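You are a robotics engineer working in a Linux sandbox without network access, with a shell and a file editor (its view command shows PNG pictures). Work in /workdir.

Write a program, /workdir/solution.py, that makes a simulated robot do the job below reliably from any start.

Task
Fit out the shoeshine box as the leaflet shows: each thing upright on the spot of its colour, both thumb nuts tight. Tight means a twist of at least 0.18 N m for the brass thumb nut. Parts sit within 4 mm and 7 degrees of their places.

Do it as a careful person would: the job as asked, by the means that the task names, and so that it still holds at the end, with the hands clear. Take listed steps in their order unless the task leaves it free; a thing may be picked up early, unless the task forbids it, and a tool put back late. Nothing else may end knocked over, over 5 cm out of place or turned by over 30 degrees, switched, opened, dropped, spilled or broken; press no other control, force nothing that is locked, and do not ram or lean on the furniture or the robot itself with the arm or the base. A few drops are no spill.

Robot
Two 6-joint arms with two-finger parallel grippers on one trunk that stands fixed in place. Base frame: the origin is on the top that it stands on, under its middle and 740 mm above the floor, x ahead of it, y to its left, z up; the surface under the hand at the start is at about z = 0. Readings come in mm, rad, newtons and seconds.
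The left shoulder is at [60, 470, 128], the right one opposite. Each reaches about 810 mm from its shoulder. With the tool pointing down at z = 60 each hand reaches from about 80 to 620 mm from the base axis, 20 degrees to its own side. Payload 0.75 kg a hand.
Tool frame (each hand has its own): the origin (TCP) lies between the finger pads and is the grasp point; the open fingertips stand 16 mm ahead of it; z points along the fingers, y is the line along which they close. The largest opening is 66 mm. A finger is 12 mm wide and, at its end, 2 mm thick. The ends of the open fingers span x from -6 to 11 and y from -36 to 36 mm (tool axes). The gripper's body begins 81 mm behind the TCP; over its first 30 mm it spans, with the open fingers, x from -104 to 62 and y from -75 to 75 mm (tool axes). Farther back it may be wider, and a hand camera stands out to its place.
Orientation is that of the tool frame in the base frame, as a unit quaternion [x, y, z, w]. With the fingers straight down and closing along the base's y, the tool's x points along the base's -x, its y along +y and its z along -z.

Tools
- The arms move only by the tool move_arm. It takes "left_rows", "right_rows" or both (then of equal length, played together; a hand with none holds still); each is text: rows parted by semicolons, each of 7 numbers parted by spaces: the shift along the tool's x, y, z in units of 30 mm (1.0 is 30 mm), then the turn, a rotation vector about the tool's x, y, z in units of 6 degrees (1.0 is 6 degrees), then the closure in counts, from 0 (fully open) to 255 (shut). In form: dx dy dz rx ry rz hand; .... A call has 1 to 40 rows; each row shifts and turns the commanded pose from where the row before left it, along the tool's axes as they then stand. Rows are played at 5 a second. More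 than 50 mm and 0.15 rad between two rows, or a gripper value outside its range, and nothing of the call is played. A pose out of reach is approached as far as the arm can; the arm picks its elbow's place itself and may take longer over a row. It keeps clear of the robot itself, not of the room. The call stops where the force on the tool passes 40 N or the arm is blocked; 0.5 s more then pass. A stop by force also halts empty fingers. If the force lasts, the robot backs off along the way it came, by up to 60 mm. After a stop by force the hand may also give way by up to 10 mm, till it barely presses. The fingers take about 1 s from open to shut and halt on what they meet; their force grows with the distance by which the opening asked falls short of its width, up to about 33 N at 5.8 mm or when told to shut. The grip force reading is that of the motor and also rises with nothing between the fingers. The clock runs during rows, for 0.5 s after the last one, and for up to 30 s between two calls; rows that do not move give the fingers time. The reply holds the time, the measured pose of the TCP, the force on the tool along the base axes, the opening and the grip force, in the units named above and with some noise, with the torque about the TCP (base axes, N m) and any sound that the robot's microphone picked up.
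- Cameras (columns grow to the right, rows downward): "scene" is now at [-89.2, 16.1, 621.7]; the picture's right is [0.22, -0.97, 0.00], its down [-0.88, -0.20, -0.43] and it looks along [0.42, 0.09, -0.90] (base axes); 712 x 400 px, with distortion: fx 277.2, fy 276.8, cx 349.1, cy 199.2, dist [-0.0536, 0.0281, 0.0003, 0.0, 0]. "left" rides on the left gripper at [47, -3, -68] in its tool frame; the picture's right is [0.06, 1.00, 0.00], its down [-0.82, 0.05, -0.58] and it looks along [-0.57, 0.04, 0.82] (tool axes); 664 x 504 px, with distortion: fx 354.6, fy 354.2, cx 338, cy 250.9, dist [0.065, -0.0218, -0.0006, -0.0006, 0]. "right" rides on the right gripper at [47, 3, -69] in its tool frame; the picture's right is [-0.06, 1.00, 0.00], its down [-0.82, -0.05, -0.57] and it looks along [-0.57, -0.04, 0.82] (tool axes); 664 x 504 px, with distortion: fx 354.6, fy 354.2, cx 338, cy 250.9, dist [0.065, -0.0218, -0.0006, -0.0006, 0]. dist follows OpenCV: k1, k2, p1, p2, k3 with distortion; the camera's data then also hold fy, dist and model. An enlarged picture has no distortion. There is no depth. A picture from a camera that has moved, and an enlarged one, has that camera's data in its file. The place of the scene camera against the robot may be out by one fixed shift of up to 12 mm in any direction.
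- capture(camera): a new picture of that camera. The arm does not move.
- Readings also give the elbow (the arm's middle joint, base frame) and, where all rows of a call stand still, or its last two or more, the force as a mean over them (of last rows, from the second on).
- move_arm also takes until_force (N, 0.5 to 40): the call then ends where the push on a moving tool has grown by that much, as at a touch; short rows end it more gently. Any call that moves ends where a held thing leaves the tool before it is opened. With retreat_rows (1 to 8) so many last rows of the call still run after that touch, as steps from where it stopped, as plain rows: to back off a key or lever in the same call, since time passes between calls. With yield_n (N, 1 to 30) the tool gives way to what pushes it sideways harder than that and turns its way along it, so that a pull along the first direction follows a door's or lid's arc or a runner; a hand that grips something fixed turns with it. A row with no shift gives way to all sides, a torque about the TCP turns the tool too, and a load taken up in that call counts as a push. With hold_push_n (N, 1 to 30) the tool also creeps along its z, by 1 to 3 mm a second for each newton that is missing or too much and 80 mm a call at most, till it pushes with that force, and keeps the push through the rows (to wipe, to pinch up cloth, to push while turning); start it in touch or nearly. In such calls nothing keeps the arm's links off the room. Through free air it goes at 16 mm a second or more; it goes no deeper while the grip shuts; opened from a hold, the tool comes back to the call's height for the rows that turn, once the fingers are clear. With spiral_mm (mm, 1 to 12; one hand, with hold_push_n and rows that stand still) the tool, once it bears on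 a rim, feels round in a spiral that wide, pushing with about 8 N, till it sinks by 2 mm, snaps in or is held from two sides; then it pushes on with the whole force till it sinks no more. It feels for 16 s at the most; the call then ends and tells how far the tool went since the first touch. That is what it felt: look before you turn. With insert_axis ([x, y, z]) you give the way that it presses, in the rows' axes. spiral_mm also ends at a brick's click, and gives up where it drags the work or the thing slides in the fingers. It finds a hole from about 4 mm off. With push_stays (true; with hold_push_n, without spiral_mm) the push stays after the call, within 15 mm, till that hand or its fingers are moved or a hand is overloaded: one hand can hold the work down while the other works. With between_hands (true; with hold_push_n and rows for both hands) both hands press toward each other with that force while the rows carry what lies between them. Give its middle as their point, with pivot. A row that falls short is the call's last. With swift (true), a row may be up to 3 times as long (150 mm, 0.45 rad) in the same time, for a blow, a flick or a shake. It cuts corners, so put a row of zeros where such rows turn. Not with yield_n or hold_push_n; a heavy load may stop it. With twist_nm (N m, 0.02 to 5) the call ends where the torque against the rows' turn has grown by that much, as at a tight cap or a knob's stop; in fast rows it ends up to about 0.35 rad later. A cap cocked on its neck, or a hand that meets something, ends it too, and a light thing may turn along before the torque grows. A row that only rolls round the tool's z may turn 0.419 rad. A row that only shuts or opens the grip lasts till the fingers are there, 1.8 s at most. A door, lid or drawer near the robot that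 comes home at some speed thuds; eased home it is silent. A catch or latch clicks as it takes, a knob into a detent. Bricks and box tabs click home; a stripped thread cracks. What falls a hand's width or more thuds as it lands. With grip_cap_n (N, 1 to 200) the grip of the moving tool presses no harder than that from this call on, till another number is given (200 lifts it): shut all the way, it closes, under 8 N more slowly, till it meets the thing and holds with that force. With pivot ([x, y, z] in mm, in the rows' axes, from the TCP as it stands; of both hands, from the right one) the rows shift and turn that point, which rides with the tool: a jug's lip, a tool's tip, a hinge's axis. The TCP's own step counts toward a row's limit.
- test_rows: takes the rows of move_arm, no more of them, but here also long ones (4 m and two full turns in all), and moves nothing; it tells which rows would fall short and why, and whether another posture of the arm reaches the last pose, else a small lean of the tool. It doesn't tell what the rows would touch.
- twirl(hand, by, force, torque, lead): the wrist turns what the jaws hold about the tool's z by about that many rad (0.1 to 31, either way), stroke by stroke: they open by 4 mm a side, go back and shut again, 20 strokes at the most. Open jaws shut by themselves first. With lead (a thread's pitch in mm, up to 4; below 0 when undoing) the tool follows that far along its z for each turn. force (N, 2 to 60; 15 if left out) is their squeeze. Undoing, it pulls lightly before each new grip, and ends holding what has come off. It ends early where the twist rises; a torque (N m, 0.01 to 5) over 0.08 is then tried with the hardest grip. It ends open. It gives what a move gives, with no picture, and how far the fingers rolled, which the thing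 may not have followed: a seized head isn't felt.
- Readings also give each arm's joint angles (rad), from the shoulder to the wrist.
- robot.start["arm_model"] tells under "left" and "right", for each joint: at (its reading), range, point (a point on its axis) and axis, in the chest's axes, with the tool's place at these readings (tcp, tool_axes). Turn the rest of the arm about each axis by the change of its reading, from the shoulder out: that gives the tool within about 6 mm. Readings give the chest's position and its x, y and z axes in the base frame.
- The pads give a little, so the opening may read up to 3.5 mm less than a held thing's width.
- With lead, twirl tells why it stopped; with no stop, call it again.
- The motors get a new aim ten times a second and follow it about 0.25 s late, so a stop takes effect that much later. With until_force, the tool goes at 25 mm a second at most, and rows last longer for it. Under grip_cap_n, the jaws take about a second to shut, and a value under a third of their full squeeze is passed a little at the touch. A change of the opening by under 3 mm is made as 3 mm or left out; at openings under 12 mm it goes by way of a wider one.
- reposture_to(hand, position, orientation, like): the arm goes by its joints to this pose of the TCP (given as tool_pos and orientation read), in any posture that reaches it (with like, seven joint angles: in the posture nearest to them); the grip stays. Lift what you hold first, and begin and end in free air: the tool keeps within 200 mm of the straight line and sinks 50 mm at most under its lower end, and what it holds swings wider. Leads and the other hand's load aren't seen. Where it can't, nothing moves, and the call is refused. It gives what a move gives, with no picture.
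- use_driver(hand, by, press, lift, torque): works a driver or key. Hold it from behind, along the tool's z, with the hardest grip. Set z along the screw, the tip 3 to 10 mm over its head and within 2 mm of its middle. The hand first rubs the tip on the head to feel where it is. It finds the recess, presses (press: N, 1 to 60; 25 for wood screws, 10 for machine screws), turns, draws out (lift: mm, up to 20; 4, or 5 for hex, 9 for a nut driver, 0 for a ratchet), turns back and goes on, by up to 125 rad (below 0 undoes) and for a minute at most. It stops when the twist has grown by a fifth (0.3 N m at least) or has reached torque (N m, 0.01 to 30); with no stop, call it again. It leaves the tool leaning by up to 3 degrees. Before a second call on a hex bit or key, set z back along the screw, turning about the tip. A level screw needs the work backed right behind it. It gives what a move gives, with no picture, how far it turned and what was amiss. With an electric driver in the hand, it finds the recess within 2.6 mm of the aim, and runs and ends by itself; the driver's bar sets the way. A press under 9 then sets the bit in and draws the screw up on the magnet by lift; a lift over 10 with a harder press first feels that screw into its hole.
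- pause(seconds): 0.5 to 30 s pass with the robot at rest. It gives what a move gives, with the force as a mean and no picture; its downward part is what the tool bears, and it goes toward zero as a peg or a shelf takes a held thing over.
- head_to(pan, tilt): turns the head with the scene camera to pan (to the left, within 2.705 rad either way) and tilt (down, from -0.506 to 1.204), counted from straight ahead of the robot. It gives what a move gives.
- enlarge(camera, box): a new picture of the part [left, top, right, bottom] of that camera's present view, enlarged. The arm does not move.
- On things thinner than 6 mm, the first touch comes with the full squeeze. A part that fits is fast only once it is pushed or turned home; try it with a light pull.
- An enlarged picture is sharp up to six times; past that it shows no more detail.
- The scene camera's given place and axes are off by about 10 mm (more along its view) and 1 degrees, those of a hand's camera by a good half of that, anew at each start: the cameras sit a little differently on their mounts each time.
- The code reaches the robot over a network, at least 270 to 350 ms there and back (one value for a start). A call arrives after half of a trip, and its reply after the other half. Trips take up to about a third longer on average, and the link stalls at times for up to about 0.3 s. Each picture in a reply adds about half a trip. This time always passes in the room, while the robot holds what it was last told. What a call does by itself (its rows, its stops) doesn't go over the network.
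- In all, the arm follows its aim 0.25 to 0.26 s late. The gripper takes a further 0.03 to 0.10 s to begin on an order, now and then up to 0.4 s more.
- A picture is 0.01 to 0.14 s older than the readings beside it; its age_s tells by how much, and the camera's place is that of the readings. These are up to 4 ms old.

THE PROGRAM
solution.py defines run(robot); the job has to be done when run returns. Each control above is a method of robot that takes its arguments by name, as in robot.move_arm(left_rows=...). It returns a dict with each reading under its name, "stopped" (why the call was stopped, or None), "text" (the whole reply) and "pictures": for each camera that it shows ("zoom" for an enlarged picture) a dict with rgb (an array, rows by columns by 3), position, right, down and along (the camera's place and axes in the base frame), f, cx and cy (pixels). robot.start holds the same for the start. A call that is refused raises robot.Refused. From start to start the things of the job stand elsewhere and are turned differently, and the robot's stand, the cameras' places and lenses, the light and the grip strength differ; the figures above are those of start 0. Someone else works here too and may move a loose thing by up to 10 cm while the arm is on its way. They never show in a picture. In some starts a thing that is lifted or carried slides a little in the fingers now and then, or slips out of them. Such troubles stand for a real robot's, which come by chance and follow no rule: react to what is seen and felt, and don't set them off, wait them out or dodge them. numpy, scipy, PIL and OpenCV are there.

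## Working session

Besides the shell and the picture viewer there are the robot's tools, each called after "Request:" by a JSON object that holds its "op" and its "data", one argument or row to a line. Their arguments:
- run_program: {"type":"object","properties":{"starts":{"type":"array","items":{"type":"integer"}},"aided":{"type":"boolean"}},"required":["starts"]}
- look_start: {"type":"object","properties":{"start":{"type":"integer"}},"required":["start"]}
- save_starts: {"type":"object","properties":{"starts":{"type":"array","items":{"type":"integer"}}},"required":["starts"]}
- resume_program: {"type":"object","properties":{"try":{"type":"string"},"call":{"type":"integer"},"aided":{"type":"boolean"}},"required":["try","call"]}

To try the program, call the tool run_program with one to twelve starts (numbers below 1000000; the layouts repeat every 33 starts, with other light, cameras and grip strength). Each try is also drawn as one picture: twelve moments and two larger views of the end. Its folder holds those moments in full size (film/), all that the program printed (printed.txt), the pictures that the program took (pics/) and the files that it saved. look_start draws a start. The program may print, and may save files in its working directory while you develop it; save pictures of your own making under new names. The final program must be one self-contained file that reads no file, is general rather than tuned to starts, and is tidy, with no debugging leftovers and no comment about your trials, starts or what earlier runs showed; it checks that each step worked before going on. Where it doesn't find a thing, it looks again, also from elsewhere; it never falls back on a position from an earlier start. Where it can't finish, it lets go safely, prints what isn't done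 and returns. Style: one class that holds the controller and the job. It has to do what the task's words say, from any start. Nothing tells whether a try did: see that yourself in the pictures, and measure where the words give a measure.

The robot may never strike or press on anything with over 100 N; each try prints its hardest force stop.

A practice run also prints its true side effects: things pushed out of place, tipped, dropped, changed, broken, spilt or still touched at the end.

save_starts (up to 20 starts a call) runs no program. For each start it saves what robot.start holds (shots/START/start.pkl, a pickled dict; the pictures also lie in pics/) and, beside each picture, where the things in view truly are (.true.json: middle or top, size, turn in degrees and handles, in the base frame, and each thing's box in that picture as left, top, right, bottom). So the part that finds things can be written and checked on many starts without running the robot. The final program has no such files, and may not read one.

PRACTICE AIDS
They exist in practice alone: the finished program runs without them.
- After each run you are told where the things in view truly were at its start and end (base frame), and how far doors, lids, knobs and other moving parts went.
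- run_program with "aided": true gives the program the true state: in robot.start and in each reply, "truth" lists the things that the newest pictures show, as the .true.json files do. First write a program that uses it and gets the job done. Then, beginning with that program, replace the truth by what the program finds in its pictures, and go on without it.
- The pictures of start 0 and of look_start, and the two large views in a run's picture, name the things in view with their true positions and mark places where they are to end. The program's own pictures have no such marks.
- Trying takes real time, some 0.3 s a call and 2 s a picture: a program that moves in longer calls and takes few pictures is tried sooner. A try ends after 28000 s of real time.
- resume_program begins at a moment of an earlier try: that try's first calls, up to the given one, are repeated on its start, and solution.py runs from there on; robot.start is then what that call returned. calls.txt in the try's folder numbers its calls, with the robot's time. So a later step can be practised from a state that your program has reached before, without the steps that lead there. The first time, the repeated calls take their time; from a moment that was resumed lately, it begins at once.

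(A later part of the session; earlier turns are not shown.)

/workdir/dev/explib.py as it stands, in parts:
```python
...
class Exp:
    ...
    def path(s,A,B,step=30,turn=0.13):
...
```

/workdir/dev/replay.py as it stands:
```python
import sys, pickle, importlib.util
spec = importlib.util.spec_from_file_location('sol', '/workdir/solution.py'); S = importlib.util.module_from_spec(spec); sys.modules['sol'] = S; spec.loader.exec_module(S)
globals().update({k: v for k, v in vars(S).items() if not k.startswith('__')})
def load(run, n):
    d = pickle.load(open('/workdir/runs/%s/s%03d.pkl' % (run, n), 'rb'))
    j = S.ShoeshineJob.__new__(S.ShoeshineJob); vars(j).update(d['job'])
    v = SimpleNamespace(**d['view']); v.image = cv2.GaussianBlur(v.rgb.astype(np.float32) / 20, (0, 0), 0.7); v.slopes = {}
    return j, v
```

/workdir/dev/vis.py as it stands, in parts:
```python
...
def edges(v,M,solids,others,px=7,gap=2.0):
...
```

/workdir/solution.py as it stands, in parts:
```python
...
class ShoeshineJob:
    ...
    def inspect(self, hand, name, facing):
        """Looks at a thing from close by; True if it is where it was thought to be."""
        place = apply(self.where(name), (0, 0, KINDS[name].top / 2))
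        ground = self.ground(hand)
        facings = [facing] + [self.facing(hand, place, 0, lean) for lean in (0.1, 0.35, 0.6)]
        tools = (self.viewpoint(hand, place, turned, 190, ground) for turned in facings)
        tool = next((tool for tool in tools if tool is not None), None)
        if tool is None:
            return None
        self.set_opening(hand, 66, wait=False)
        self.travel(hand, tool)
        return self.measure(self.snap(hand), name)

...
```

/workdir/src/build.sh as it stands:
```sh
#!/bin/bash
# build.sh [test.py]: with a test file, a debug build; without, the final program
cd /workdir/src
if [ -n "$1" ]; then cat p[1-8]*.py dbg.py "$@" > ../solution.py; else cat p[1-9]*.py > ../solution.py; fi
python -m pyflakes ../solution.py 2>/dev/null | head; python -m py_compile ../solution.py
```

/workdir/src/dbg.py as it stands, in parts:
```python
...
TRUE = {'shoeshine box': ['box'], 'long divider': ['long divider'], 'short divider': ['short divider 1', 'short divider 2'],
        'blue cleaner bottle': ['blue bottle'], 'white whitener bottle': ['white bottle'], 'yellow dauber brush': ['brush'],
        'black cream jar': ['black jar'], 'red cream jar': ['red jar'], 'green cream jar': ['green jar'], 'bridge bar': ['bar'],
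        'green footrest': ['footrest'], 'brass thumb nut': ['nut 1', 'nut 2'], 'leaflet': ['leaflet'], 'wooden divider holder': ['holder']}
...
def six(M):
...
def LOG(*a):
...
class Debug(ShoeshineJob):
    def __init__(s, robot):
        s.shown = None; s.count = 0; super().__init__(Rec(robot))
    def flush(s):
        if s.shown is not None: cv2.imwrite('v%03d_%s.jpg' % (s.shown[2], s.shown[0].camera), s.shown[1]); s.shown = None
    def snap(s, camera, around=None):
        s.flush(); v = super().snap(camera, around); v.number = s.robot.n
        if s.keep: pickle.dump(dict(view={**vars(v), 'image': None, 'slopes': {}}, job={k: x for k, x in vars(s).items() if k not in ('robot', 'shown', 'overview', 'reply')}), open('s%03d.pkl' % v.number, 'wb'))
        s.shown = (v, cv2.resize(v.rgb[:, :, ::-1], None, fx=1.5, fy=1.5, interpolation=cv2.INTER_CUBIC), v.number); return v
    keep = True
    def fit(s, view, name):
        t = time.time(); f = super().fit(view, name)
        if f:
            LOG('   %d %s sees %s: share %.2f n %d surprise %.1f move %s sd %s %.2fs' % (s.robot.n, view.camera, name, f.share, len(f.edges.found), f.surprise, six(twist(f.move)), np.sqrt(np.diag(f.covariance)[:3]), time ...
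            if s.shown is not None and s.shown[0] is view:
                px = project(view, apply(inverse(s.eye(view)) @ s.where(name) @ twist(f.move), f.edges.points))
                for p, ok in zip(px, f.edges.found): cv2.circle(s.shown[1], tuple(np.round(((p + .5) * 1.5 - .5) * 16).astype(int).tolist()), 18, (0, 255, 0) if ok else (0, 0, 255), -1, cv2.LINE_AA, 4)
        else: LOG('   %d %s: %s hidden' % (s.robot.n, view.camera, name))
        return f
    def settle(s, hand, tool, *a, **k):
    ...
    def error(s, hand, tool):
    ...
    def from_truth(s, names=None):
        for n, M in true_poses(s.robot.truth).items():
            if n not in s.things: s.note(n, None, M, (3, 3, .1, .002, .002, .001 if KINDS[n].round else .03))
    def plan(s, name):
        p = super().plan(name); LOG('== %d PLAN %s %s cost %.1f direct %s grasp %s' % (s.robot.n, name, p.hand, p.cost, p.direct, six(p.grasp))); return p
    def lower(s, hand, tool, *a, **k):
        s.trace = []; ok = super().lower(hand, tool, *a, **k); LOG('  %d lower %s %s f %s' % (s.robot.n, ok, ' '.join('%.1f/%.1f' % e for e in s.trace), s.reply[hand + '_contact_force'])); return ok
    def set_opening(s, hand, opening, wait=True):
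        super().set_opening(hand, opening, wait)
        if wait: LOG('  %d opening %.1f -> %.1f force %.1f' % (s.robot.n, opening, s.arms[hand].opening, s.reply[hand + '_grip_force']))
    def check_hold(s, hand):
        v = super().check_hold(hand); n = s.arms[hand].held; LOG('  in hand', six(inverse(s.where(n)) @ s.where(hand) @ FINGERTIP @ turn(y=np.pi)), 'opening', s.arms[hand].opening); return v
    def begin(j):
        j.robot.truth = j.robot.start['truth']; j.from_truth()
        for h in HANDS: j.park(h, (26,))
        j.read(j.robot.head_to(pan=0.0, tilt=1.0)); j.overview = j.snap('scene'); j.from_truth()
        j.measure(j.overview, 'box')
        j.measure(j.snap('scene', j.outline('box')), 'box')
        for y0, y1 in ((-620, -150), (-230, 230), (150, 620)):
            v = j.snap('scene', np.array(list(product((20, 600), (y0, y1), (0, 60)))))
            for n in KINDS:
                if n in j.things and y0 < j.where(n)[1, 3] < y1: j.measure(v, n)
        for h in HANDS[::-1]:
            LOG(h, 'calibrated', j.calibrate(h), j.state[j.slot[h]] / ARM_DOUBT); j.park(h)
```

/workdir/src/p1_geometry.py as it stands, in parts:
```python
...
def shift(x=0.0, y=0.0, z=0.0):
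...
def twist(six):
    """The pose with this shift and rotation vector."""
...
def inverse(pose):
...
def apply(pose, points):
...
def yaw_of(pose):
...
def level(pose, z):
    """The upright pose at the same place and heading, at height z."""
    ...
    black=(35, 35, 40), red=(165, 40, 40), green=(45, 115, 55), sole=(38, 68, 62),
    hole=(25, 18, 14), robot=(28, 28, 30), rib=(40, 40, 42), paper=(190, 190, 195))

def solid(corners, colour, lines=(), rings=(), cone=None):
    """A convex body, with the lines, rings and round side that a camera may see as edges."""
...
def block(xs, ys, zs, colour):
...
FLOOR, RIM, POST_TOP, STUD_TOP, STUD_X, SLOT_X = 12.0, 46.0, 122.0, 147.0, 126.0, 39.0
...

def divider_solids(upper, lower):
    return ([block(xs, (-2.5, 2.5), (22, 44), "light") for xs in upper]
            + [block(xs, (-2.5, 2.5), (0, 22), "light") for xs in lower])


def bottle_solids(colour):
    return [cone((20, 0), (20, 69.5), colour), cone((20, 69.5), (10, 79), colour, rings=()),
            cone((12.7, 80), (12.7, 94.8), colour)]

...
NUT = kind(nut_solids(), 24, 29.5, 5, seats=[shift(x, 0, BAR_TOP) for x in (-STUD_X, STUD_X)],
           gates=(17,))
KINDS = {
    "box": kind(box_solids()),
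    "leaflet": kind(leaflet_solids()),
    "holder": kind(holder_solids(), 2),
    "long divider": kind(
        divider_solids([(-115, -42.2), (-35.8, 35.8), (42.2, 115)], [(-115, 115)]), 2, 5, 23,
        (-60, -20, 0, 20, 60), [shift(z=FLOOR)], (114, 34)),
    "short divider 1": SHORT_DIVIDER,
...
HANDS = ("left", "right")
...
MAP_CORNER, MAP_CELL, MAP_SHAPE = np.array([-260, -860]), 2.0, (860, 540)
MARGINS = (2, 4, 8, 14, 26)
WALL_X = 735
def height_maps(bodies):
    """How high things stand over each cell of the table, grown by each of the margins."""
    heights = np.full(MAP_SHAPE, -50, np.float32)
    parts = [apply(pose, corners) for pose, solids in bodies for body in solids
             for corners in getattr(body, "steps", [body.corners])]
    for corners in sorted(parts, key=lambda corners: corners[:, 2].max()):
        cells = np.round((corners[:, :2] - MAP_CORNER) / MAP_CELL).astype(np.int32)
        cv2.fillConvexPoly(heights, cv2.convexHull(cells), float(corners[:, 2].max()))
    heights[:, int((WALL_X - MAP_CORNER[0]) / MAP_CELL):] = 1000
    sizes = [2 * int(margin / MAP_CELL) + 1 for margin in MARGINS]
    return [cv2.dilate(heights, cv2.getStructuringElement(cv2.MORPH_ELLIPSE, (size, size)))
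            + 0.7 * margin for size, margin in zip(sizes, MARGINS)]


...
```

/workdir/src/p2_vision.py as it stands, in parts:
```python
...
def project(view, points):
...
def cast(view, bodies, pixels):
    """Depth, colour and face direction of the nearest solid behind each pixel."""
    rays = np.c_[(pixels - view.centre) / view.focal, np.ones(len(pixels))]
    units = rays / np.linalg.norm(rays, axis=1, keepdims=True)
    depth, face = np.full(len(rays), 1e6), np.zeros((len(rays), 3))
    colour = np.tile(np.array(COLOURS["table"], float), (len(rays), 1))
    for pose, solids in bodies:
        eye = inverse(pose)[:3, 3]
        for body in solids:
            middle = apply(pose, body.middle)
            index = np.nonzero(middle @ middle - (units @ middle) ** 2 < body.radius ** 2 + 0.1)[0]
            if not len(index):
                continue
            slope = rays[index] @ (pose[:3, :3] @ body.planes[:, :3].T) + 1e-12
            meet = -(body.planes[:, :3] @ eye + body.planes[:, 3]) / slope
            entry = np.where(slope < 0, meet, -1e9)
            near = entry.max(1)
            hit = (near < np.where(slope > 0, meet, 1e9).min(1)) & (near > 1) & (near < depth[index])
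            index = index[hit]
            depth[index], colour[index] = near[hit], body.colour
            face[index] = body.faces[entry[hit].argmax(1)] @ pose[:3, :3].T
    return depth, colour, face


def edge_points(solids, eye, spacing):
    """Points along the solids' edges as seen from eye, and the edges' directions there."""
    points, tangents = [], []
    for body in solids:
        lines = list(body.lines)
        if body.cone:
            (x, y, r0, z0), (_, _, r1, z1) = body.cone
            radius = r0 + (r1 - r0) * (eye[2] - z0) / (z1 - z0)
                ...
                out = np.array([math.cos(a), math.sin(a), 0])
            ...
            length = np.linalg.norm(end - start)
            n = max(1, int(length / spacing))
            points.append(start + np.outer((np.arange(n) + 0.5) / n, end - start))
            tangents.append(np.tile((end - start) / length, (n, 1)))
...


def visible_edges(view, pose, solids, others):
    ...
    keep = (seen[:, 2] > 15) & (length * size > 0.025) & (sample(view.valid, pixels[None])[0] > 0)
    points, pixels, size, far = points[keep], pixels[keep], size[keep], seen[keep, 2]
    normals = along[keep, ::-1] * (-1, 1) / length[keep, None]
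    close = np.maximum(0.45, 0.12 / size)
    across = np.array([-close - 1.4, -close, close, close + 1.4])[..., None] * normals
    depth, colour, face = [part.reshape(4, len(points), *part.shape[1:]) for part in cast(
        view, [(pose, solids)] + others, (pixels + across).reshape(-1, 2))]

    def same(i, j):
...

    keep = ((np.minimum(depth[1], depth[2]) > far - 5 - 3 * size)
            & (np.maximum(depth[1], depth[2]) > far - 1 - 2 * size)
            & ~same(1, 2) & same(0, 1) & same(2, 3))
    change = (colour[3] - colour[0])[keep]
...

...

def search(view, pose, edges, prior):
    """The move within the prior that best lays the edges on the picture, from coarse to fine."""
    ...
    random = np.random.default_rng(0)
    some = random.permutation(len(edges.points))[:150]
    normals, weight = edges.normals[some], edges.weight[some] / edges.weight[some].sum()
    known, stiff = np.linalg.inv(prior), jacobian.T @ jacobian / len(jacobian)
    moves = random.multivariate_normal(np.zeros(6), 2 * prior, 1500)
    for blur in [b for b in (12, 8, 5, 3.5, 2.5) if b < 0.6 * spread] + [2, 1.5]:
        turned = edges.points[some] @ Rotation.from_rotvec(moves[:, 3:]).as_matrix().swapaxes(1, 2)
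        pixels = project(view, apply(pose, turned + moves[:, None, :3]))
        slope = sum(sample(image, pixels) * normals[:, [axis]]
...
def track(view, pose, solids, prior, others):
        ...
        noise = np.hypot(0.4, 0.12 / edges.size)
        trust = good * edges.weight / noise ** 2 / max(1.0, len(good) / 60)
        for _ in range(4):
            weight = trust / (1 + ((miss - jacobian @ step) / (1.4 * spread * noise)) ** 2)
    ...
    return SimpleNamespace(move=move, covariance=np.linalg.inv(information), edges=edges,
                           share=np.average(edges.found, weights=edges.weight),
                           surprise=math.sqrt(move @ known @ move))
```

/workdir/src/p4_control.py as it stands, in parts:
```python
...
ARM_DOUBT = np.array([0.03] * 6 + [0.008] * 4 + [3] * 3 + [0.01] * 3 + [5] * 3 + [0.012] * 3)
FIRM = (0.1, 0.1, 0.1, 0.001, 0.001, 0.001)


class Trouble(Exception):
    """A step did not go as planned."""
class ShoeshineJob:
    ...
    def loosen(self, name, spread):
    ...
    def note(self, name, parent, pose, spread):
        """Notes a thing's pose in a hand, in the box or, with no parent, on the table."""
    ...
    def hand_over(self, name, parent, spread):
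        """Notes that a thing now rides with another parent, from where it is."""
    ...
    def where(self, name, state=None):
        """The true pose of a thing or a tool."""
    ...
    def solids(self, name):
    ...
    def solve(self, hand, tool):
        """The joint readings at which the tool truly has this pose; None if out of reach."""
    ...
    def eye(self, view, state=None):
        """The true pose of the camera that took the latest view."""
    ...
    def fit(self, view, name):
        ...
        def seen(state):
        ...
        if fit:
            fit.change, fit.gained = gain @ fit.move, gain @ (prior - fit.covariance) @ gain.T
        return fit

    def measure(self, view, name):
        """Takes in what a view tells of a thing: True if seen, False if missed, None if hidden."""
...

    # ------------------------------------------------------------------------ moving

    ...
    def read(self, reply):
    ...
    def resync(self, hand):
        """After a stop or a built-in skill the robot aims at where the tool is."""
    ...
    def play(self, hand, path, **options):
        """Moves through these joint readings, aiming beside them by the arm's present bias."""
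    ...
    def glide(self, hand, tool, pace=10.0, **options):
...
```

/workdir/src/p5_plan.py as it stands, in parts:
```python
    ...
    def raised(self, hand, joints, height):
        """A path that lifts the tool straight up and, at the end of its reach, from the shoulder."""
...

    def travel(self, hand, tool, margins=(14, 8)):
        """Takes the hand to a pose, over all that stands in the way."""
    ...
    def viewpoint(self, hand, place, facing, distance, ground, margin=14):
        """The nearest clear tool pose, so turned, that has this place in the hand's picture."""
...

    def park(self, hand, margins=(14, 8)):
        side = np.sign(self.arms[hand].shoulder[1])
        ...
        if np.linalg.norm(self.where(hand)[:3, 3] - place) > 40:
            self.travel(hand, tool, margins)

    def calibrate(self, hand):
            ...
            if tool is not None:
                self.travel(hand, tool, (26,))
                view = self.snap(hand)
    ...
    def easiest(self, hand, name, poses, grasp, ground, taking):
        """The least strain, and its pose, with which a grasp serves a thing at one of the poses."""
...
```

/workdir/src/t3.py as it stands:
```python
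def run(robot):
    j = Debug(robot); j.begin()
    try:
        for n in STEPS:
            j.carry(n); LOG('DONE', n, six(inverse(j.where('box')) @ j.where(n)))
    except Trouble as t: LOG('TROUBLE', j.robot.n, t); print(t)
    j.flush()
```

View /workdir/tmp/g.png

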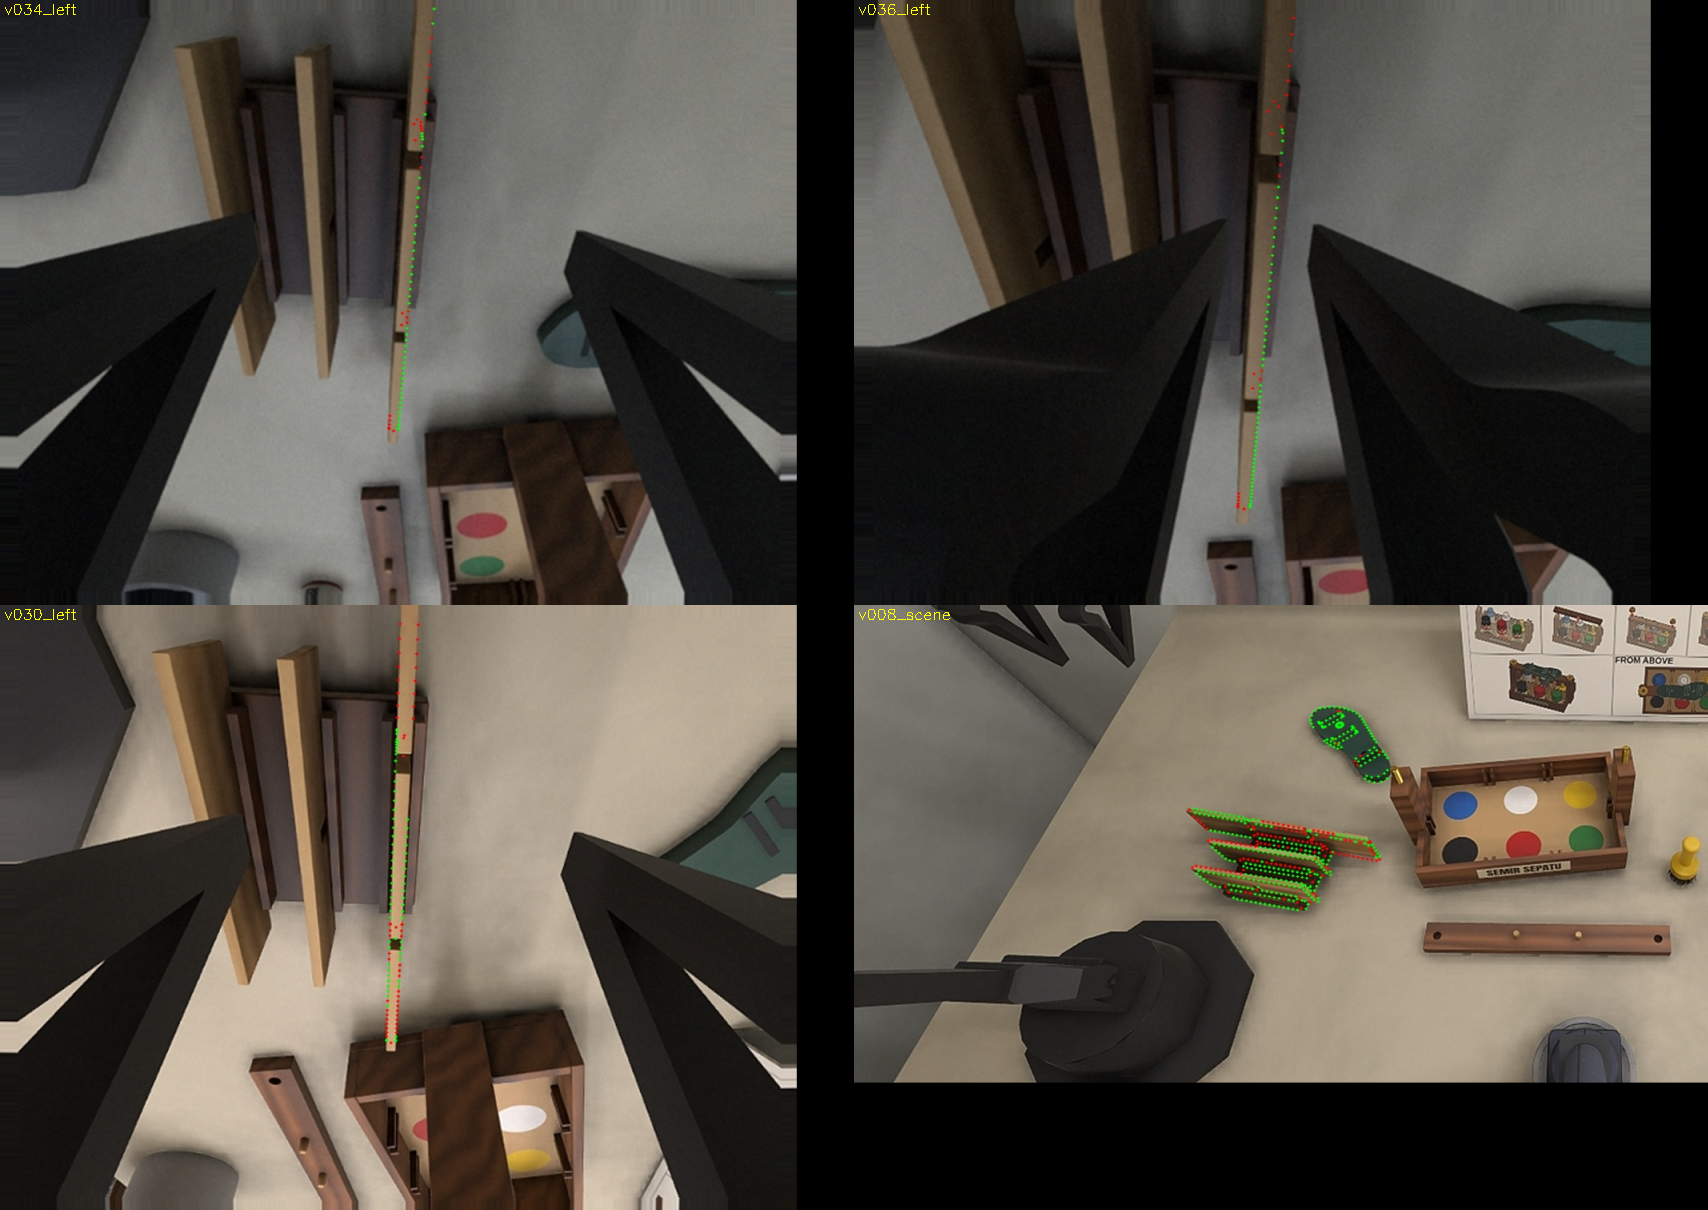

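```bash
cd /workdir; python - <<'EOF'
import re
p='src/p2_vision.py'; s=open(p).read()
s=s.replace('''    """Depth, colour and face direction of the nearest solid behind each pixel."""''','''    """Depth, colour, slant and plane of the nearest solid's face behind each pixel."""''')
s=s.replace('''    depth, face = np.full(len(rays), 1e6), np.zeros((len(rays), 3))
''','''    depth, face, plane = np.full(len(rays), 1e6), np.zeros((len(rays), 3)), np.ones((len(rays), 4))
''')
s=s.replace('''            index = index[hit]
            depth[index], colour[index] = near[hit], body.colour
            face[index] = body.faces[entry[hit].argmax(1)] @ pose[:3, :3].T
    return depth, colour, face
''','''            index, met = index[hit], entry[hit].argmax(1)
            depth[index], colour[index] = near[hit], body.colour
            face[index] = body.faces[met] @ pose[:3, :3].T
            plane[index] = body.planes[met] @ inverse(pose)
    return depth, colour, face, plane
''')
s=s.replace('''    points, pixels, size, far = points[keep], pixels[keep], size[keep], seen[keep, 2]
''','''    points, pixels, size, seen = points[keep], pixels[keep], size[keep], seen[keep]
''')
s=s.replace('''    depth, colour, face = [part.reshape(4, len(points), *part.shape[1:]) for part in cast(
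        view, [(pose, solids)] + others, (pixels + across).reshape(-1, 2))]
''','''    depth, colour, face, plane = [part.reshape(4, len(points), *part.shape[1:]) for part in cast(
        view, [(pose, solids)] + others, (pixels + across).reshape(-1, 2))]
    flush = np.abs((plane[..., :3] * seen).sum(2) + plane[..., 3]) < 0.05
    depth = np.where(flush, 0, depth - seen[:, 2])
''')
s=s.replace('''    keep = ((np.minimum(depth[1], depth[2]) > far - 5 - 3 * size)
            & (np.maximum(depth[1], depth[2]) > far - 1 - 2 * size)
''','''    keep = ((np.minimum(depth[1], depth[2]) > -5 - 3 * size)
            & (np.maximum(depth[1], depth[2]) > -1 - 2 * size)
''')
s=s.replace('''            n = max(1, int(length / spacing))
''','''            n = max(2, int(length / spacing))
''')
s=s.replace('''def search(view, pose, edges, prior):''','''def importance(jacobian, edges, known):
    """Each edge point's part in a score: more for the few that alone tell of some motion."""
    spread = np.linalg.inv((jacobian.T * edges.weight) @ jacobian + 4 * known)
    leverage = edges.weight * ((jacobian @ spread) * jacobian).sum(1)
    return (leverage / leverage.sum() + edges.weight / edges.weight.sum()) / 2


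def search(view, pose, edges, prior):''')
s=s.replace('''    some = random.permutation(len(edges.points))[:150]
    normals, weight = edges.normals[some], edges.weight[some] / edges.weight[some].sum()
    known, stiff = np.linalg.inv(prior), jacobian.T @ jacobian / len(jacobian)
''','''    known, stiff = np.linalg.inv(prior), jacobian.T @ jacobian / len(jacobian)
    some = np.searchsorted(importance(jacobian, edges, known).cumsum(), (np.arange(150) + 0.5) / 150)
    some, weight = np.unique(some, return_counts=True)
    normals, weight = edges.normals[some], weight / 150
''')
s=s.replace('''        trust = good * edges.weight / noise ** 2 / max(1.0, len(good) / 60)
''','''        trust = np.clip(1.5 * good - 0.25, 0, 1) * edges.weight / noise ** 2 / max(1, len(good) / 60)
''')
s=s.replace('''share=np.average(edges.found, weights=edges.weight),''','''share=edges.found @ importance(jacobian, edges, known),''')
open(p,'w').write(s)
p='src/p1_geometry.py'; s=open(p).read()
s=s.replace('''def divider_solids(upper, lower):
    return ([block(xs, (-2.5, 2.5), (22, 44), "light") for xs in upper]
            + [block(xs, (-2.5, 2.5), (0, 22), "light") for xs in lower])
''','''def divider_solids(upper, lower):
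    """A divider from its upper and lower stretches; the walls of an upper notch lie in shade."""
    walls = [x for xs in upper for x in xs][1:-1]
    return ([block(xs, (-2.5, 2.5), (22, 44), "light") for xs in upper]
            + [block(xs, (-2.5, 2.5), (0, 22), "light") for xs in lower]
            + [solid(block((x - 0.02, x + 0.02), (-2.48, 2.48), (22, 43.98), "shade").corners,
                     "shade") for x in walls])
''')
s=s.replace('''    hole=(25, 18, 14),''','''    shade=(75, 56, 32), hole=(25, 18, 14),''')
open(p,'w').write(s)
EOF
src/build.sh t3.py
cat >> dev/replay.py <<'EOF'
def overlay(j, v, names, fits, out, scale=1.5):
    im = cv2.resize(v.rgb[:, :, ::-1], None, fx=scale, fy=scale, interpolation=cv2.INTER_CUBIC)
    for name, f in zip(names, fits):
        if not f: continue
        px = project(v, apply(inverse(j.eye(v)) @ j.where(name) @ twist(f.move), f.edges.points))
        for p, ok in zip(px, f.edges.found): cv2.circle(im, tuple(np.round(((p + .5) * scale - .5) * 16).astype(int).tolist()), 18, (0, 255, 0) if ok else (0, 0, 255), -1, cv2.LINE_AA, 4)
    cv2.imwrite(out, im)
def desc(f): return 'hidden' if not f else 'share %.2f n %d surprise %.1f move %s sd %s' % (f.share, len(f.edges.found), f.surprise, six(twist(f.move)), np.sqrt(np.diag(f.covariance)[:3]))
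EOF
cat > tmp/r1.py <<'EOF'
import sys; sys.path.insert(0, '/workdir/dev')
from replay import *
name = 'long divider'
for k, (run, n, loose) in enumerate([('014_start21', 34, 0), ('014_start21', 44, 1), ('014_start21', 47, 1), ('014_start0', 30, 0), ('014_start0', 40, 1), ('014_start0', 42, 2)]):
    j, v = load(run, n)
    if loose: j.loosen(name, np.array((5, 0.5, 5, 0.02, 0.1, 0.02)) * (1, 1, 1, 1, 1, 1) * loose)
    f = j.fit(v, name); print(run, n, desc(f)); overlay(j, v, [name], [f], 'tmp/o%d.jpg' % k)
EOF
python tmp/r1.py; python tmp/grid.py tmp/g.png 3 0.6 tmp/o[0-5].jpg
```

```text
014_start21 34 share 0.83 n 81 surprise 1.4 move [0.7 -0.9 0.6 | -0.0 -0.0 0.3] sd [0.28 0.13 0.38]
014_start21 44 share 0.74 n 231 surprise 2.0 move [9.9 0.2 0.8 | 0.0 -0.0 0.4] sd [1.08 0.07 0.76]
014_start21 47 share 0.91 n 242 surprise 2.7 move [12.2 -0.2 3.3 | 0.7 -3.2 -0.4] sd [0.09 0.27 0.34]
014_start0 30 share 0.65 n 128 surprise 1.5 move [1.2 -1.5 0.6 | -0.0 -0.0 0.6] sd [0.32 0.13 0.42]
014_start0 40 share 0.66 n 142 surprise 1.2 move [6.0 0.1 1.1 | 0.0 0.3 0.0] sd [1.2  0.06 0.8 ]
014_start0 42 share 0.57 n 173 surprise 2.9 move [7.9 0.5 -22.5 | -0.4 16.1 1.2] sd [1.39 0.87 0.82]
```

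View /workdir/tmp/g.png

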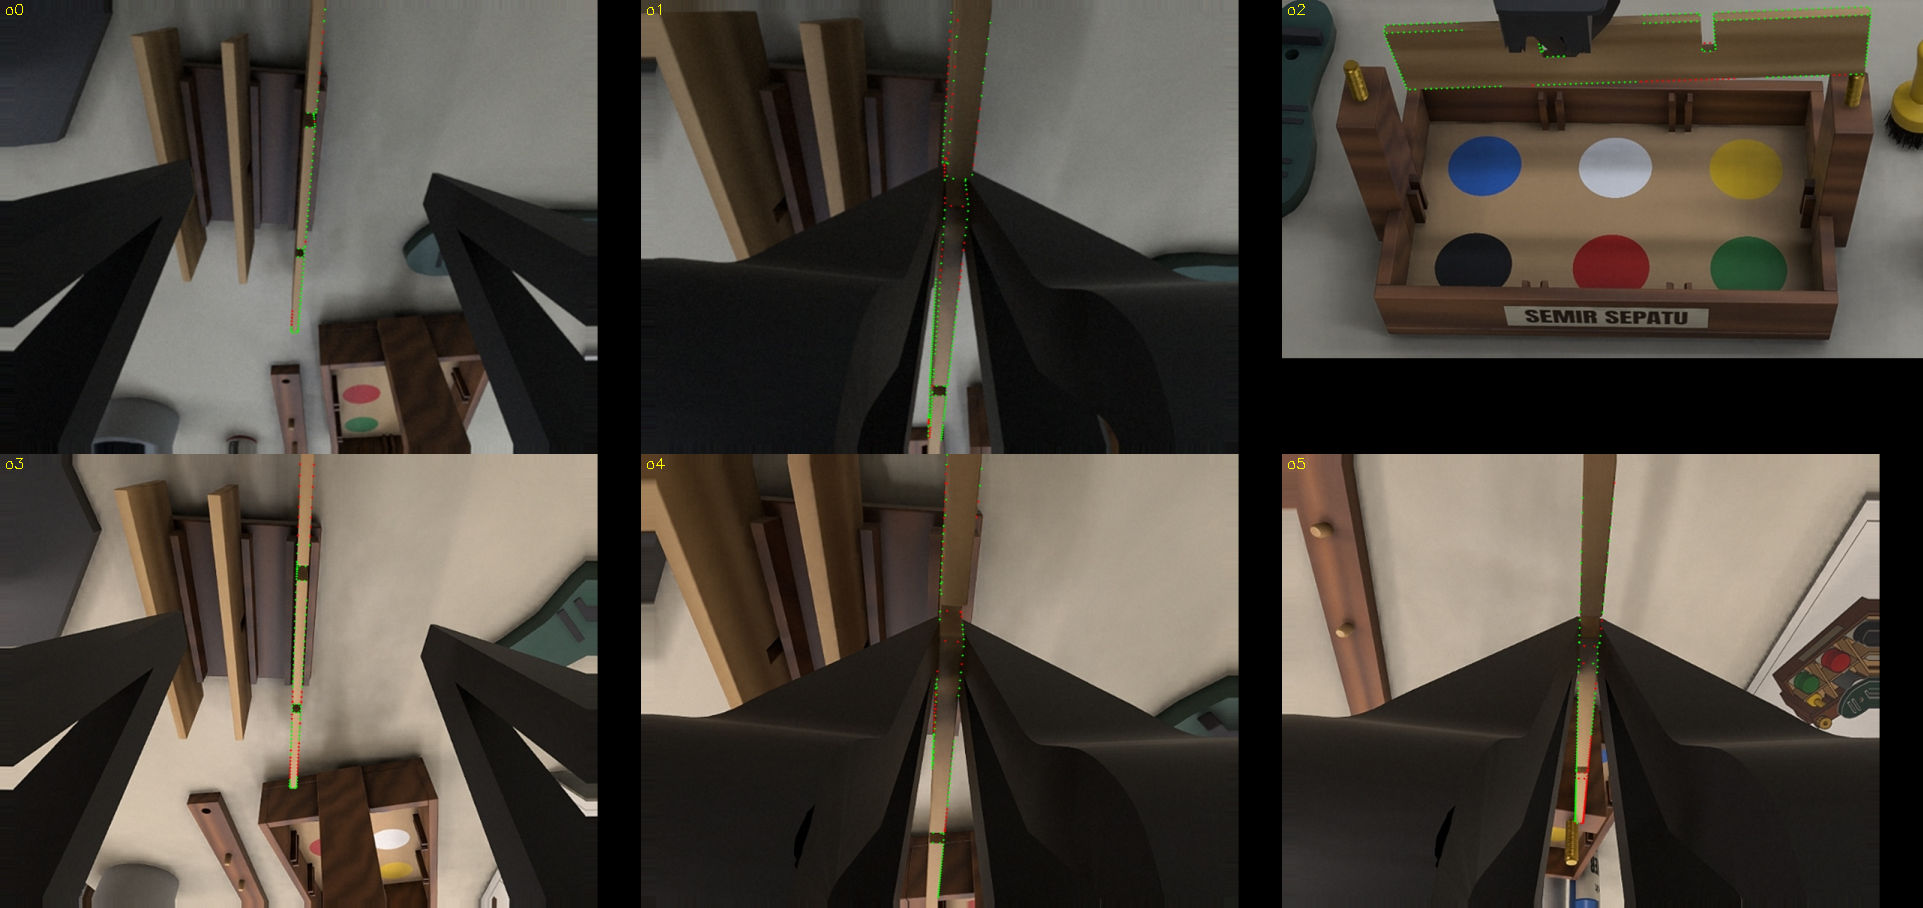

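```bash
cd /workdir; grep -n "importance\|flush" src/p2_vision.py; grep -n "shade" src/p1_geometry.py; ls runs | tail -3
```

```text
102:    flush = np.abs((plane[..., :3] * seen).sum(2) + plane[..., 3]) < 0.05
103:    depth = np.where(flush, 0, depth - seen[:, 2])
160:def importance(jacobian, edges, known):
175:    some = np.searchsorted(importance(jacobian, edges, known).cumsum(), (np.arange(150) + 0.5) / 150)
220:                           share=edges.found @ importance(jacobian, edges, known),
78:    shade=(75, 56, 32), hole=(25, 18, 14), robot=(28, 28, 30), rib=(40, 40, 42), paper=(190, 190, 195))
174:    """A divider from its upper and lower stretches; the walls of an upper notch lie in shade."""
178:            + [solid(block((x - 0.02, x + 0.02), (-2.48, 2.48), (22, 43.98), "shade").corners,
179:                     "shade") for x in walls])
013_start0
014_start0
014_start21
```

```bash
cd /workdir; python - <<'EOF'
p='src/p1_geometry.py'; s=open(p).read()
s=s.replace("MARGINS = (2, 4, 8, 14, 26)","MARGINS = (2, 4, 8, 14, 26, 40)")
s=s.replace("            + 0.7 * margin for size, margin in zip(sizes, MARGINS)]","            + margin * (0.7 + margin / 100) for size, margin in zip(sizes, MARGINS)]")
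s=s.replace("(-60, -20, 0, 20, 60), [shift(z=FLOOR)], (114, 34)),","(-60, -15, 0, 15, 60), [shift(z=FLOOR)], (114, 34)),")
open(p,'w').write(s)

p='src/p4_control.py'; s=open(p).read()
old=s[s.index("    def measure(self, view, name):"):s.index("    # ------------------------------------------------------------------------ moving")]
new='''    def measure(self, view, name, *spreads):
        """Takes in what a view tells of a thing: True if seen, False if missed, None if hidden.

        spreads tell how far it may have shifted unnoticed; that is believed if it fits better.
        """
        before, best = self.doubt, None
        for spread in (0, *spreads):
            self.doubt = before.copy()
            self.loosen(name, spread)
            fit = self.fit(view, name)
            if fit is None and best is None:
                break
            if fit and (best is None or fit.merit > best.merit + 0.07):
                best, best.doubt = fit, self.doubt
            if best.merit > 0.9:
                break
        self.doubt = before
        if best is None or best.merit < 0.5:
            return best and False
        self.state += best.change
        self.doubt = (best.doubt - (best.gained + best.gained.T) / 2
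                      + np.diag((0.02 * best.change) ** 2))
        return True

'''
s=s.replace(old,new)
s=s.replace('''            fit.change, fit.gained = gain @ fit.move, gain @ (prior - fit.covariance) @ gain.T
''','''            fit.change, fit.gained = gain @ fit.move, gain @ (prior - fit.covariance) @ gain.T
            fit.merit = fit.share - 0.1 * max(0, fit.surprise - 3.5)
''')
s=s.replace('''FIRM = (0.1, 0.1, 0.1, 0.001, 0.001, 0.001)
''','''FIRM = (0.1, 0.1, 0.1, 0.001, 0.001, 0.001)
NUDGED = (5, 5, 0, 0, 0, 0.03)
SLID = ((2.5, 0.5, 2.5, 0.01, 0.04, 0.01), (7, 1, 7, 0.03, 0.15, 0.03))
''')
open(p,'w').write(s)

p='src/p5_plan.py'; s=open(p).read()
s=s.replace("def travel(self, hand, tool, margins=(14, 8)):","def travel(self, hand, tool, margins=(40, 26, 14, 8)):")
s=s.replace("def park(self, hand, margins=(14, 8)):","def park(self, hand):")
s=s.replace("            self.travel(hand, tool, margins)\n","            self.travel(hand, tool)\n")
s=s.replace("self.travel(hand, tool, (26,))","self.travel(hand, tool, (40, 26))")
open(p,'w').write(s)
EOF
cat > src/p6_job.py <<'EOF'
    # ------------------------------------------------------------------------ handling

    def outline(self, *names):
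        return np.vstack([apply(self.where(name), body.corners)
                          for name in names for body in self.solids(name)])

    def inspect(self, hand, name, facing):
        """Looks at a thing from close by; True if it is where it was thought to be."""
        place = apply(self.where(name), (0, 0, KINDS[name].top / 2))
        ground = self.ground(hand)
        facings = [facing] + [self.facing(hand, place, 0, lean) for lean in (0.1, 0.35, 0.6)]
        tools = (self.viewpoint(hand, place, turned, 190, ground) for turned in facings)
        tool = next((tool for tool in tools if tool is not None), None)
        if tool is None:
            return None
        self.set_opening(hand, 66, wait=False)
        self.travel(hand, tool)
        view = self.snap(hand)
        if self.things[name].parent:
            self.measure(view, self.things[name].parent, NUDGED)
        return self.measure(view, name)

    def fetch(self, name, plan):
        """Grips a thing and lifts it."""
        hand, sort = plan.hand, KINDS[name]
        arm = self.arms[hand]
        self.loosen(self.things[name].parent or name, (2, 2, 0, 0, 0, 0.01 * (not sort.round)))
        facing = self.where(name) @ plan.grasp
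        facing[:3, 3] = 0
        if self.inspect(hand, name, facing) is False:
            raise Trouble(f"the {name} is not where it was")
        rise = shift(z=sort.top - sort.tip + 16)
        self.set_opening(hand, sort.width + 12, wait=False)
        self.travel(hand, rise @ self.where(name) @ plan.grasp, (8, 4))
        if self.measure(self.snap(hand), name) is False:
            raise Trouble(f"the {name} is not under the hand")
        tool = self.where(name) @ plan.grasp
        self.settle(hand, rise @ tool, 1.5, 4)
        if not self.lower(hand, tool):
            raise Trouble(f"the fingers met something at the {name}")
        self.settle(hand, tool, 1.2, 1.5)
        self.set_opening(hand, 0)
        if abs(arm.opening - sort.width + 1) > 5:
            raise Trouble(f"the fingers missed the {name}")
        self.hand_over(name, hand, (1, 0.7, 1, 0.025, 0.04, 0.02))
        arm.held = name
        self.glide(hand, shift(z=32) @ self.where(hand))
        self.check_hold(hand)

    def check_hold(self, hand):
        """Makes sure that the hand still has its thing, and sees how it holds it."""
        arm = self.arms[hand]
        name = arm.held
        if arm.opening < KINDS[name].width - 4.5:
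            raise Trouble(f"the {name} has slipped out")
        view = self.snap(hand)
        self.loosen(name, (0.3, 0.2, 0.3, 0.003, 0.006, 0.003))
        if self.measure(view, name, *SLID) is False:
            raise Trouble(f"the {name} has turned in the fingers")
        return view

    def sight(self, hand):
        """Measures the held thing and the box, from the hand and from the head."""
        name = self.arms[hand].held
        self.loosen("box", (0.4, 0.4, 0, 0, 0, 0.002))
        self.measure(self.check_hold(hand), "box", NUDGED)
        view = self.snap("scene", self.outline("box", name))
        self.measure(view, "box", NUDGED)
        self.measure(view, name, SLID[0])

    def put(self, name, hand, goal):
        """Sets the held thing down at a pose, in the box or on the table."""
        sort = KINDS[name]
        parent = "box" if goal[2, 3] > 1 else None
        gates = sort.gates if parent else (25,)
        grasp = inverse(self.where(name)) @ self.where(hand)
        cost, goal = self.easiest(hand, name, [goal], grasp, self.ground(hand), False)
        if cost == np.inf:
            raise Trouble(f"the {name} cannot be set down as it is held")
        seat = inverse(self.where(parent)) @ goal

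        def target(height):
            return (shift(z=height) @ self.where(parent) @ seat
                    @ inverse(self.where(name)) @ self.where(hand))

        fine = 0.6 if parent and sort.gates[-1] > 10 else 1.2
        hovers = (target(gates[0] + extra) for extra in (40, 30, 20, 10, 3))
        self.travel(hand, next(tool for tool in hovers if self.solve(hand, tool) is not None))
        self.sight(hand)
        self.settle(hand, target(self.error(hand, target(0))[1]), 2)
        self.lower(hand, target(gates[0] + 2), slack=2)
        for gate, below in zip(gates, gates[1:] + (0,)):
            self.sight(hand)
            self.settle(hand, target(gate), fine)
            if not self.lower(hand, target(below), steer=below > 0 or fine > 1):
                if sort is NUT:
                    return
                raise Trouble(f"the {name} does not go in")

    def release(self, hand, parent):
        arm = self.arms[hand]
        name, arm.held = arm.held, None
        sort = KINDS[name]
        self.hand_over(name, parent, (1.5, 1.5, 1.5, 0.02, 0.02, 0.01))
        if parent is None:
            self.note(name, None, level(self.where(name), 0), (2, 2, 0.1, 0.002, 0.002, 0.02))
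        self.set_opening(hand, sort.width + 8)
        self.play(hand, self.raised(hand, arm.joints, sort.top - sort.tip + 20)[1:])

    def carry(self, name):
        for _ in range(3):
            plan = self.plan(name)
            self.park(HANDS[plan.hand == "left"])
            self.fetch(name, plan)
            self.put(name, plan.hand, plan.goal)
            if KINDS[name] is NUT and plan.direct:
                self.tighten(plan.hand)
            self.release(plan.hand, "box" if plan.goal[2, 3] > 1 else None)
            self.inspect(plan.hand, name, self.facing(plan.hand, plan.goal[:3, 3]))
            if plan.direct:
                self.done.append(name)
                return

    def tighten(self, hand):
        for _ in range(5):
            self.read(self.robot.twirl(hand=hand, by=12, force=15, torque=0.25, lead=1.25))
            self.resync(hand)


EOF
python - <<'EOF'
p='/workdir/src/dbg.py'; s=open(p).read()
s=s.replace('''            if n not in s.things: s.note(n, None, M, (3, 3, .1, .002, .002, .001 if KINDS[n].round else .03))
''','''            if n not in s.things: s.note(n, None, M, (3, 3, .1, .002, .002, .001 if KINDS[n].round else .03))
        for n in KINDS:
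            if 'divider' in n and n in s.things and 'holder' in s.things and s.things[n].parent is None:
                y = 35 * round((inverse(s.where('holder')) @ s.where(n))[1, 3] / 35); s.note(n, 'holder', shift(0, y, 12), (1, .3, .1, .01, .002, .004))
    def off(s, name):
        if name not in KINDS or name == 'leaflet' or not s.robot.truth: return ''
        c = apply(s.where(name), (0, 0, KINDS[name].top / 2)); key = [k for k, v in TRUE.items() if name in v][0]
        ts = [t for t in s.robot.truth if t['name'] == key]
        if not ts: return ''
        t = min(ts, key=lambda t: np.linalg.norm(c - t['centre'])); d = c - t['centre']
        return 'OFF %.1f %.1f %.1f' % tuple(d) + ('' if KINDS[name].round else ' yaw %.1f' % ((np.degrees(yaw_of(s.where(name))) - t.get('yaw', 0) + 90) % 180 - 90))
    def measure(s, view, name, *a):
        s.fits = []; ok = super().measure(view, name, *a)
        LOG('   %d %s sees %s: %s  %s  %s' % (s.robot.n, view.camera, name, ok, ' // '.join(s.fits), s.off(name))); return ok
''')
old=s[s.index("            LOG('   %d %s sees %s: share"):s.index("            if s.shown is not None and s.shown[0] is view:")]
s=s.replace(old,"            s.fits.append('%.2f n%d s%.1f %s' % (f.share, len(f.edges.found), f.surprise, six(twist(f.move))))\n")
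s=s.replace("        else: LOG('   %d %s: %s hidden' % (s.robot.n, view.camera, name))\n","")
s=s.replace("j.park(h, (26,))","j.park(h)")
s=s.replace("if k not in ('robot', 'shown', 'overview', 'reply')})","if k not in ('robot', 'shown', 'overview', 'reply')}, truth=s.robot.truth)")
s=s.replace("    keep = True\n","    keep = True; fits = []\n")
open(p,'w').write(s)
EOF
src/build.sh t3.py; df -h /workdir | tail -1; du -sh runs
```

```text
/dev/vda        252G  2.0G   80G   3% /
456M	runs
```

Request:
{"op": "run_program", "data": {
  "starts": [0,21],
  "aided": true
}}

```text
start 0: the program ran to its end; ended at 164 s after 75 calls; force stops 0; side effects: shine long is still touched; picture: runs/015_start0/film.png
truly, at the start (base frame, mm): shoeshine box middle [297.0, 81.0, 74.0], turned -83.0 degrees; long divider middle [266.0, 369.0, 34.0], turned -100.0 degrees; short divider middle [197.0, 380.0, 34.0], turned -100.0 degrees; short divider middle [231.0, 374.0, 34.0], turned -100.0 degrees; blue cleaner bottle middle [386.0, -298.0, 48.0], turned 89.0 degrees; white whitener bottle middle [352.0, -358.0, 48.0], turned -14.0 degrees; yellow dauber brush middle [231.0, -120.0, 39.0], turned 125.0 degrees; black cream jar middle [139.0, -281.0, 28.0], turned -74.0 degrees; red cream jar middle [179.0, -206.0, 28.0], turned 151.0 degrees; green cream jar middle [271.0, -255.0, 28.0], turned 126.0 degrees; bridge bar middle [144.0, 42.0, 12.0], turned -90.0 degrees; green footrest middle [433.0, 331.0, 11.0], turned 42.0 degrees; brass thumb nut middle [255.0, -382.0, 8.0], turned -102.0 degrees; brass thumb nut middle [495.0, -344.0, 8.0], turned 14.0 degrees; leaflet middle [573.0, -40.0, 133.0], turned -91.0 degrees; wooden divider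 holder middle [231.0, 374.0, 13.0], turned -100.0 degrees
truly, at the end (base frame, mm): shoeshine box middle [297.0, 81.0, 74.0], turned -83.0 degrees; long divider middle [297.0, 81.0, 56.0], turned -83.0 degrees; short divider middle [191.0, 382.0, 34.0], turned -100.0 degrees; short divider middle [226.0, 376.0, 34.0], turned -99.0 degrees; blue cleaner bottle middle [386.0, -298.0, 48.0], turned 89.0 degrees; white whitener bottle middle [352.0, -358.0, 48.0], turned -14.0 degrees; yellow dauber brush middle [231.0, -120.0, 39.0], turned 125.0 degrees; black cream jar middle [139.0, -281.0, 28.0], turned -74.0 degrees; red cream jar middle [179.0, -206.0, 28.0], turned 151.0 degrees; green cream jar middle [271.0, -255.0, 28.0], turned 126.0 degrees; bridge bar middle [144.0, 42.0, 12.0], turned -90.0 degrees; green footrest middle [433.0, 331.0, 11.0], turned 42.0 degrees; brass thumb nut middle [255.0, -382.0, 8.0], turned -102.0 degrees; brass thumb nut middle [495.0, -344.0, 8.0], turned 14.0 degrees; wooden divider holder middle [226.0, 376.0, 13.0], turned -100.0 degrees; leaflet middle [573.0, -40.0, 133.0], turned -91.0 degrees
the long divider does not go in

start 21: the program ran to its end; ended at 102 s after 34 calls; force stops 0; side effects: none; picture: runs/015_start21/film.png
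truly, at the start (base frame, mm): shoeshine box middle [323.0, 42.0, 74.0], turned -90.0 degrees; long divider middle [252.0, 341.0, 34.0], turned -100.0 degrees; short divider middle [183.0, 352.0, 34.0], turned -100.0 degrees; short divider middle [217.0, 346.0, 34.0], turned -100.0 degrees; blue cleaner bottle middle [481.0, -284.0, 48.0], turned 153.0 degrees; white whitener bottle middle [364.0, -334.0, 48.0], turned 134.0 degrees; yellow dauber brush middle [398.0, -144.0, 39.0], turned -45.0 degrees; black cream jar middle [215.0, -356.0, 28.0], turned 101.0 degrees; red cream jar middle [114.0, -96.0, 28.0], turned -167.0 degrees; green cream jar middle [299.0, -171.0, 28.0], turned -65.0 degrees; bridge bar middle [197.0, -44.0, 12.0], turned -93.0 degrees; green footrest middle [408.0, 255.0, 11.0], turned 177.0 degrees; brass thumb nut middle [194.0, -294.0, 8.0], turned 5.0 degrees; brass thumb nut middle [487.0, -350.0, 8.0], turned 132.0 degrees; leaflet middle [626.0, 36.0, 133.0], turned -88.0 degrees; wooden divider holder middle [217.0, 346.0, 13.0], turned -100.0 degrees
truly, at the end (base frame, mm): shoeshine box middle [323.0, 42.0, 74.0], turned -90.0 degrees; long divider middle [252.0, 341.0, 34.0], turned -100.0 degrees; short divider middle [183.0, 352.0, 34.0], turned -100.0 degrees; short divider middle [217.0, 346.0, 34.0], turned -100.0 degrees; blue cleaner bottle middle [481.0, -284.0, 48.0], turned 153.0 degrees; white whitener bottle middle [364.0, -334.0, 48.0], turned 134.0 degrees; yellow dauber brush middle [398.0, -144.0, 39.0], turned -45.0 degrees; black cream jar middle [215.0, -356.0, 28.0], turned 101.0 degrees; red cream jar middle [114.0, -96.0, 28.0], turned -167.0 degrees; green cream jar middle [299.0, -171.0, 28.0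], turned -65.0 degrees; bridge bar middle [197.0, -44.0, 12.0], turned -93.0 degrees; green footrest middle [408.0, 255.0, 11.0], turned 177.0 degrees; brass thumb nut middle [194.0, -294.0, 8.0], turned 5.0 degrees; brass thumb nut middle [487.0, -350.0, 8.0], turned 132.0 degrees; wooden divider holder middle [217.0, 346.0, 13.0], turned -100.0 degrees
the long divider is not where it was
```

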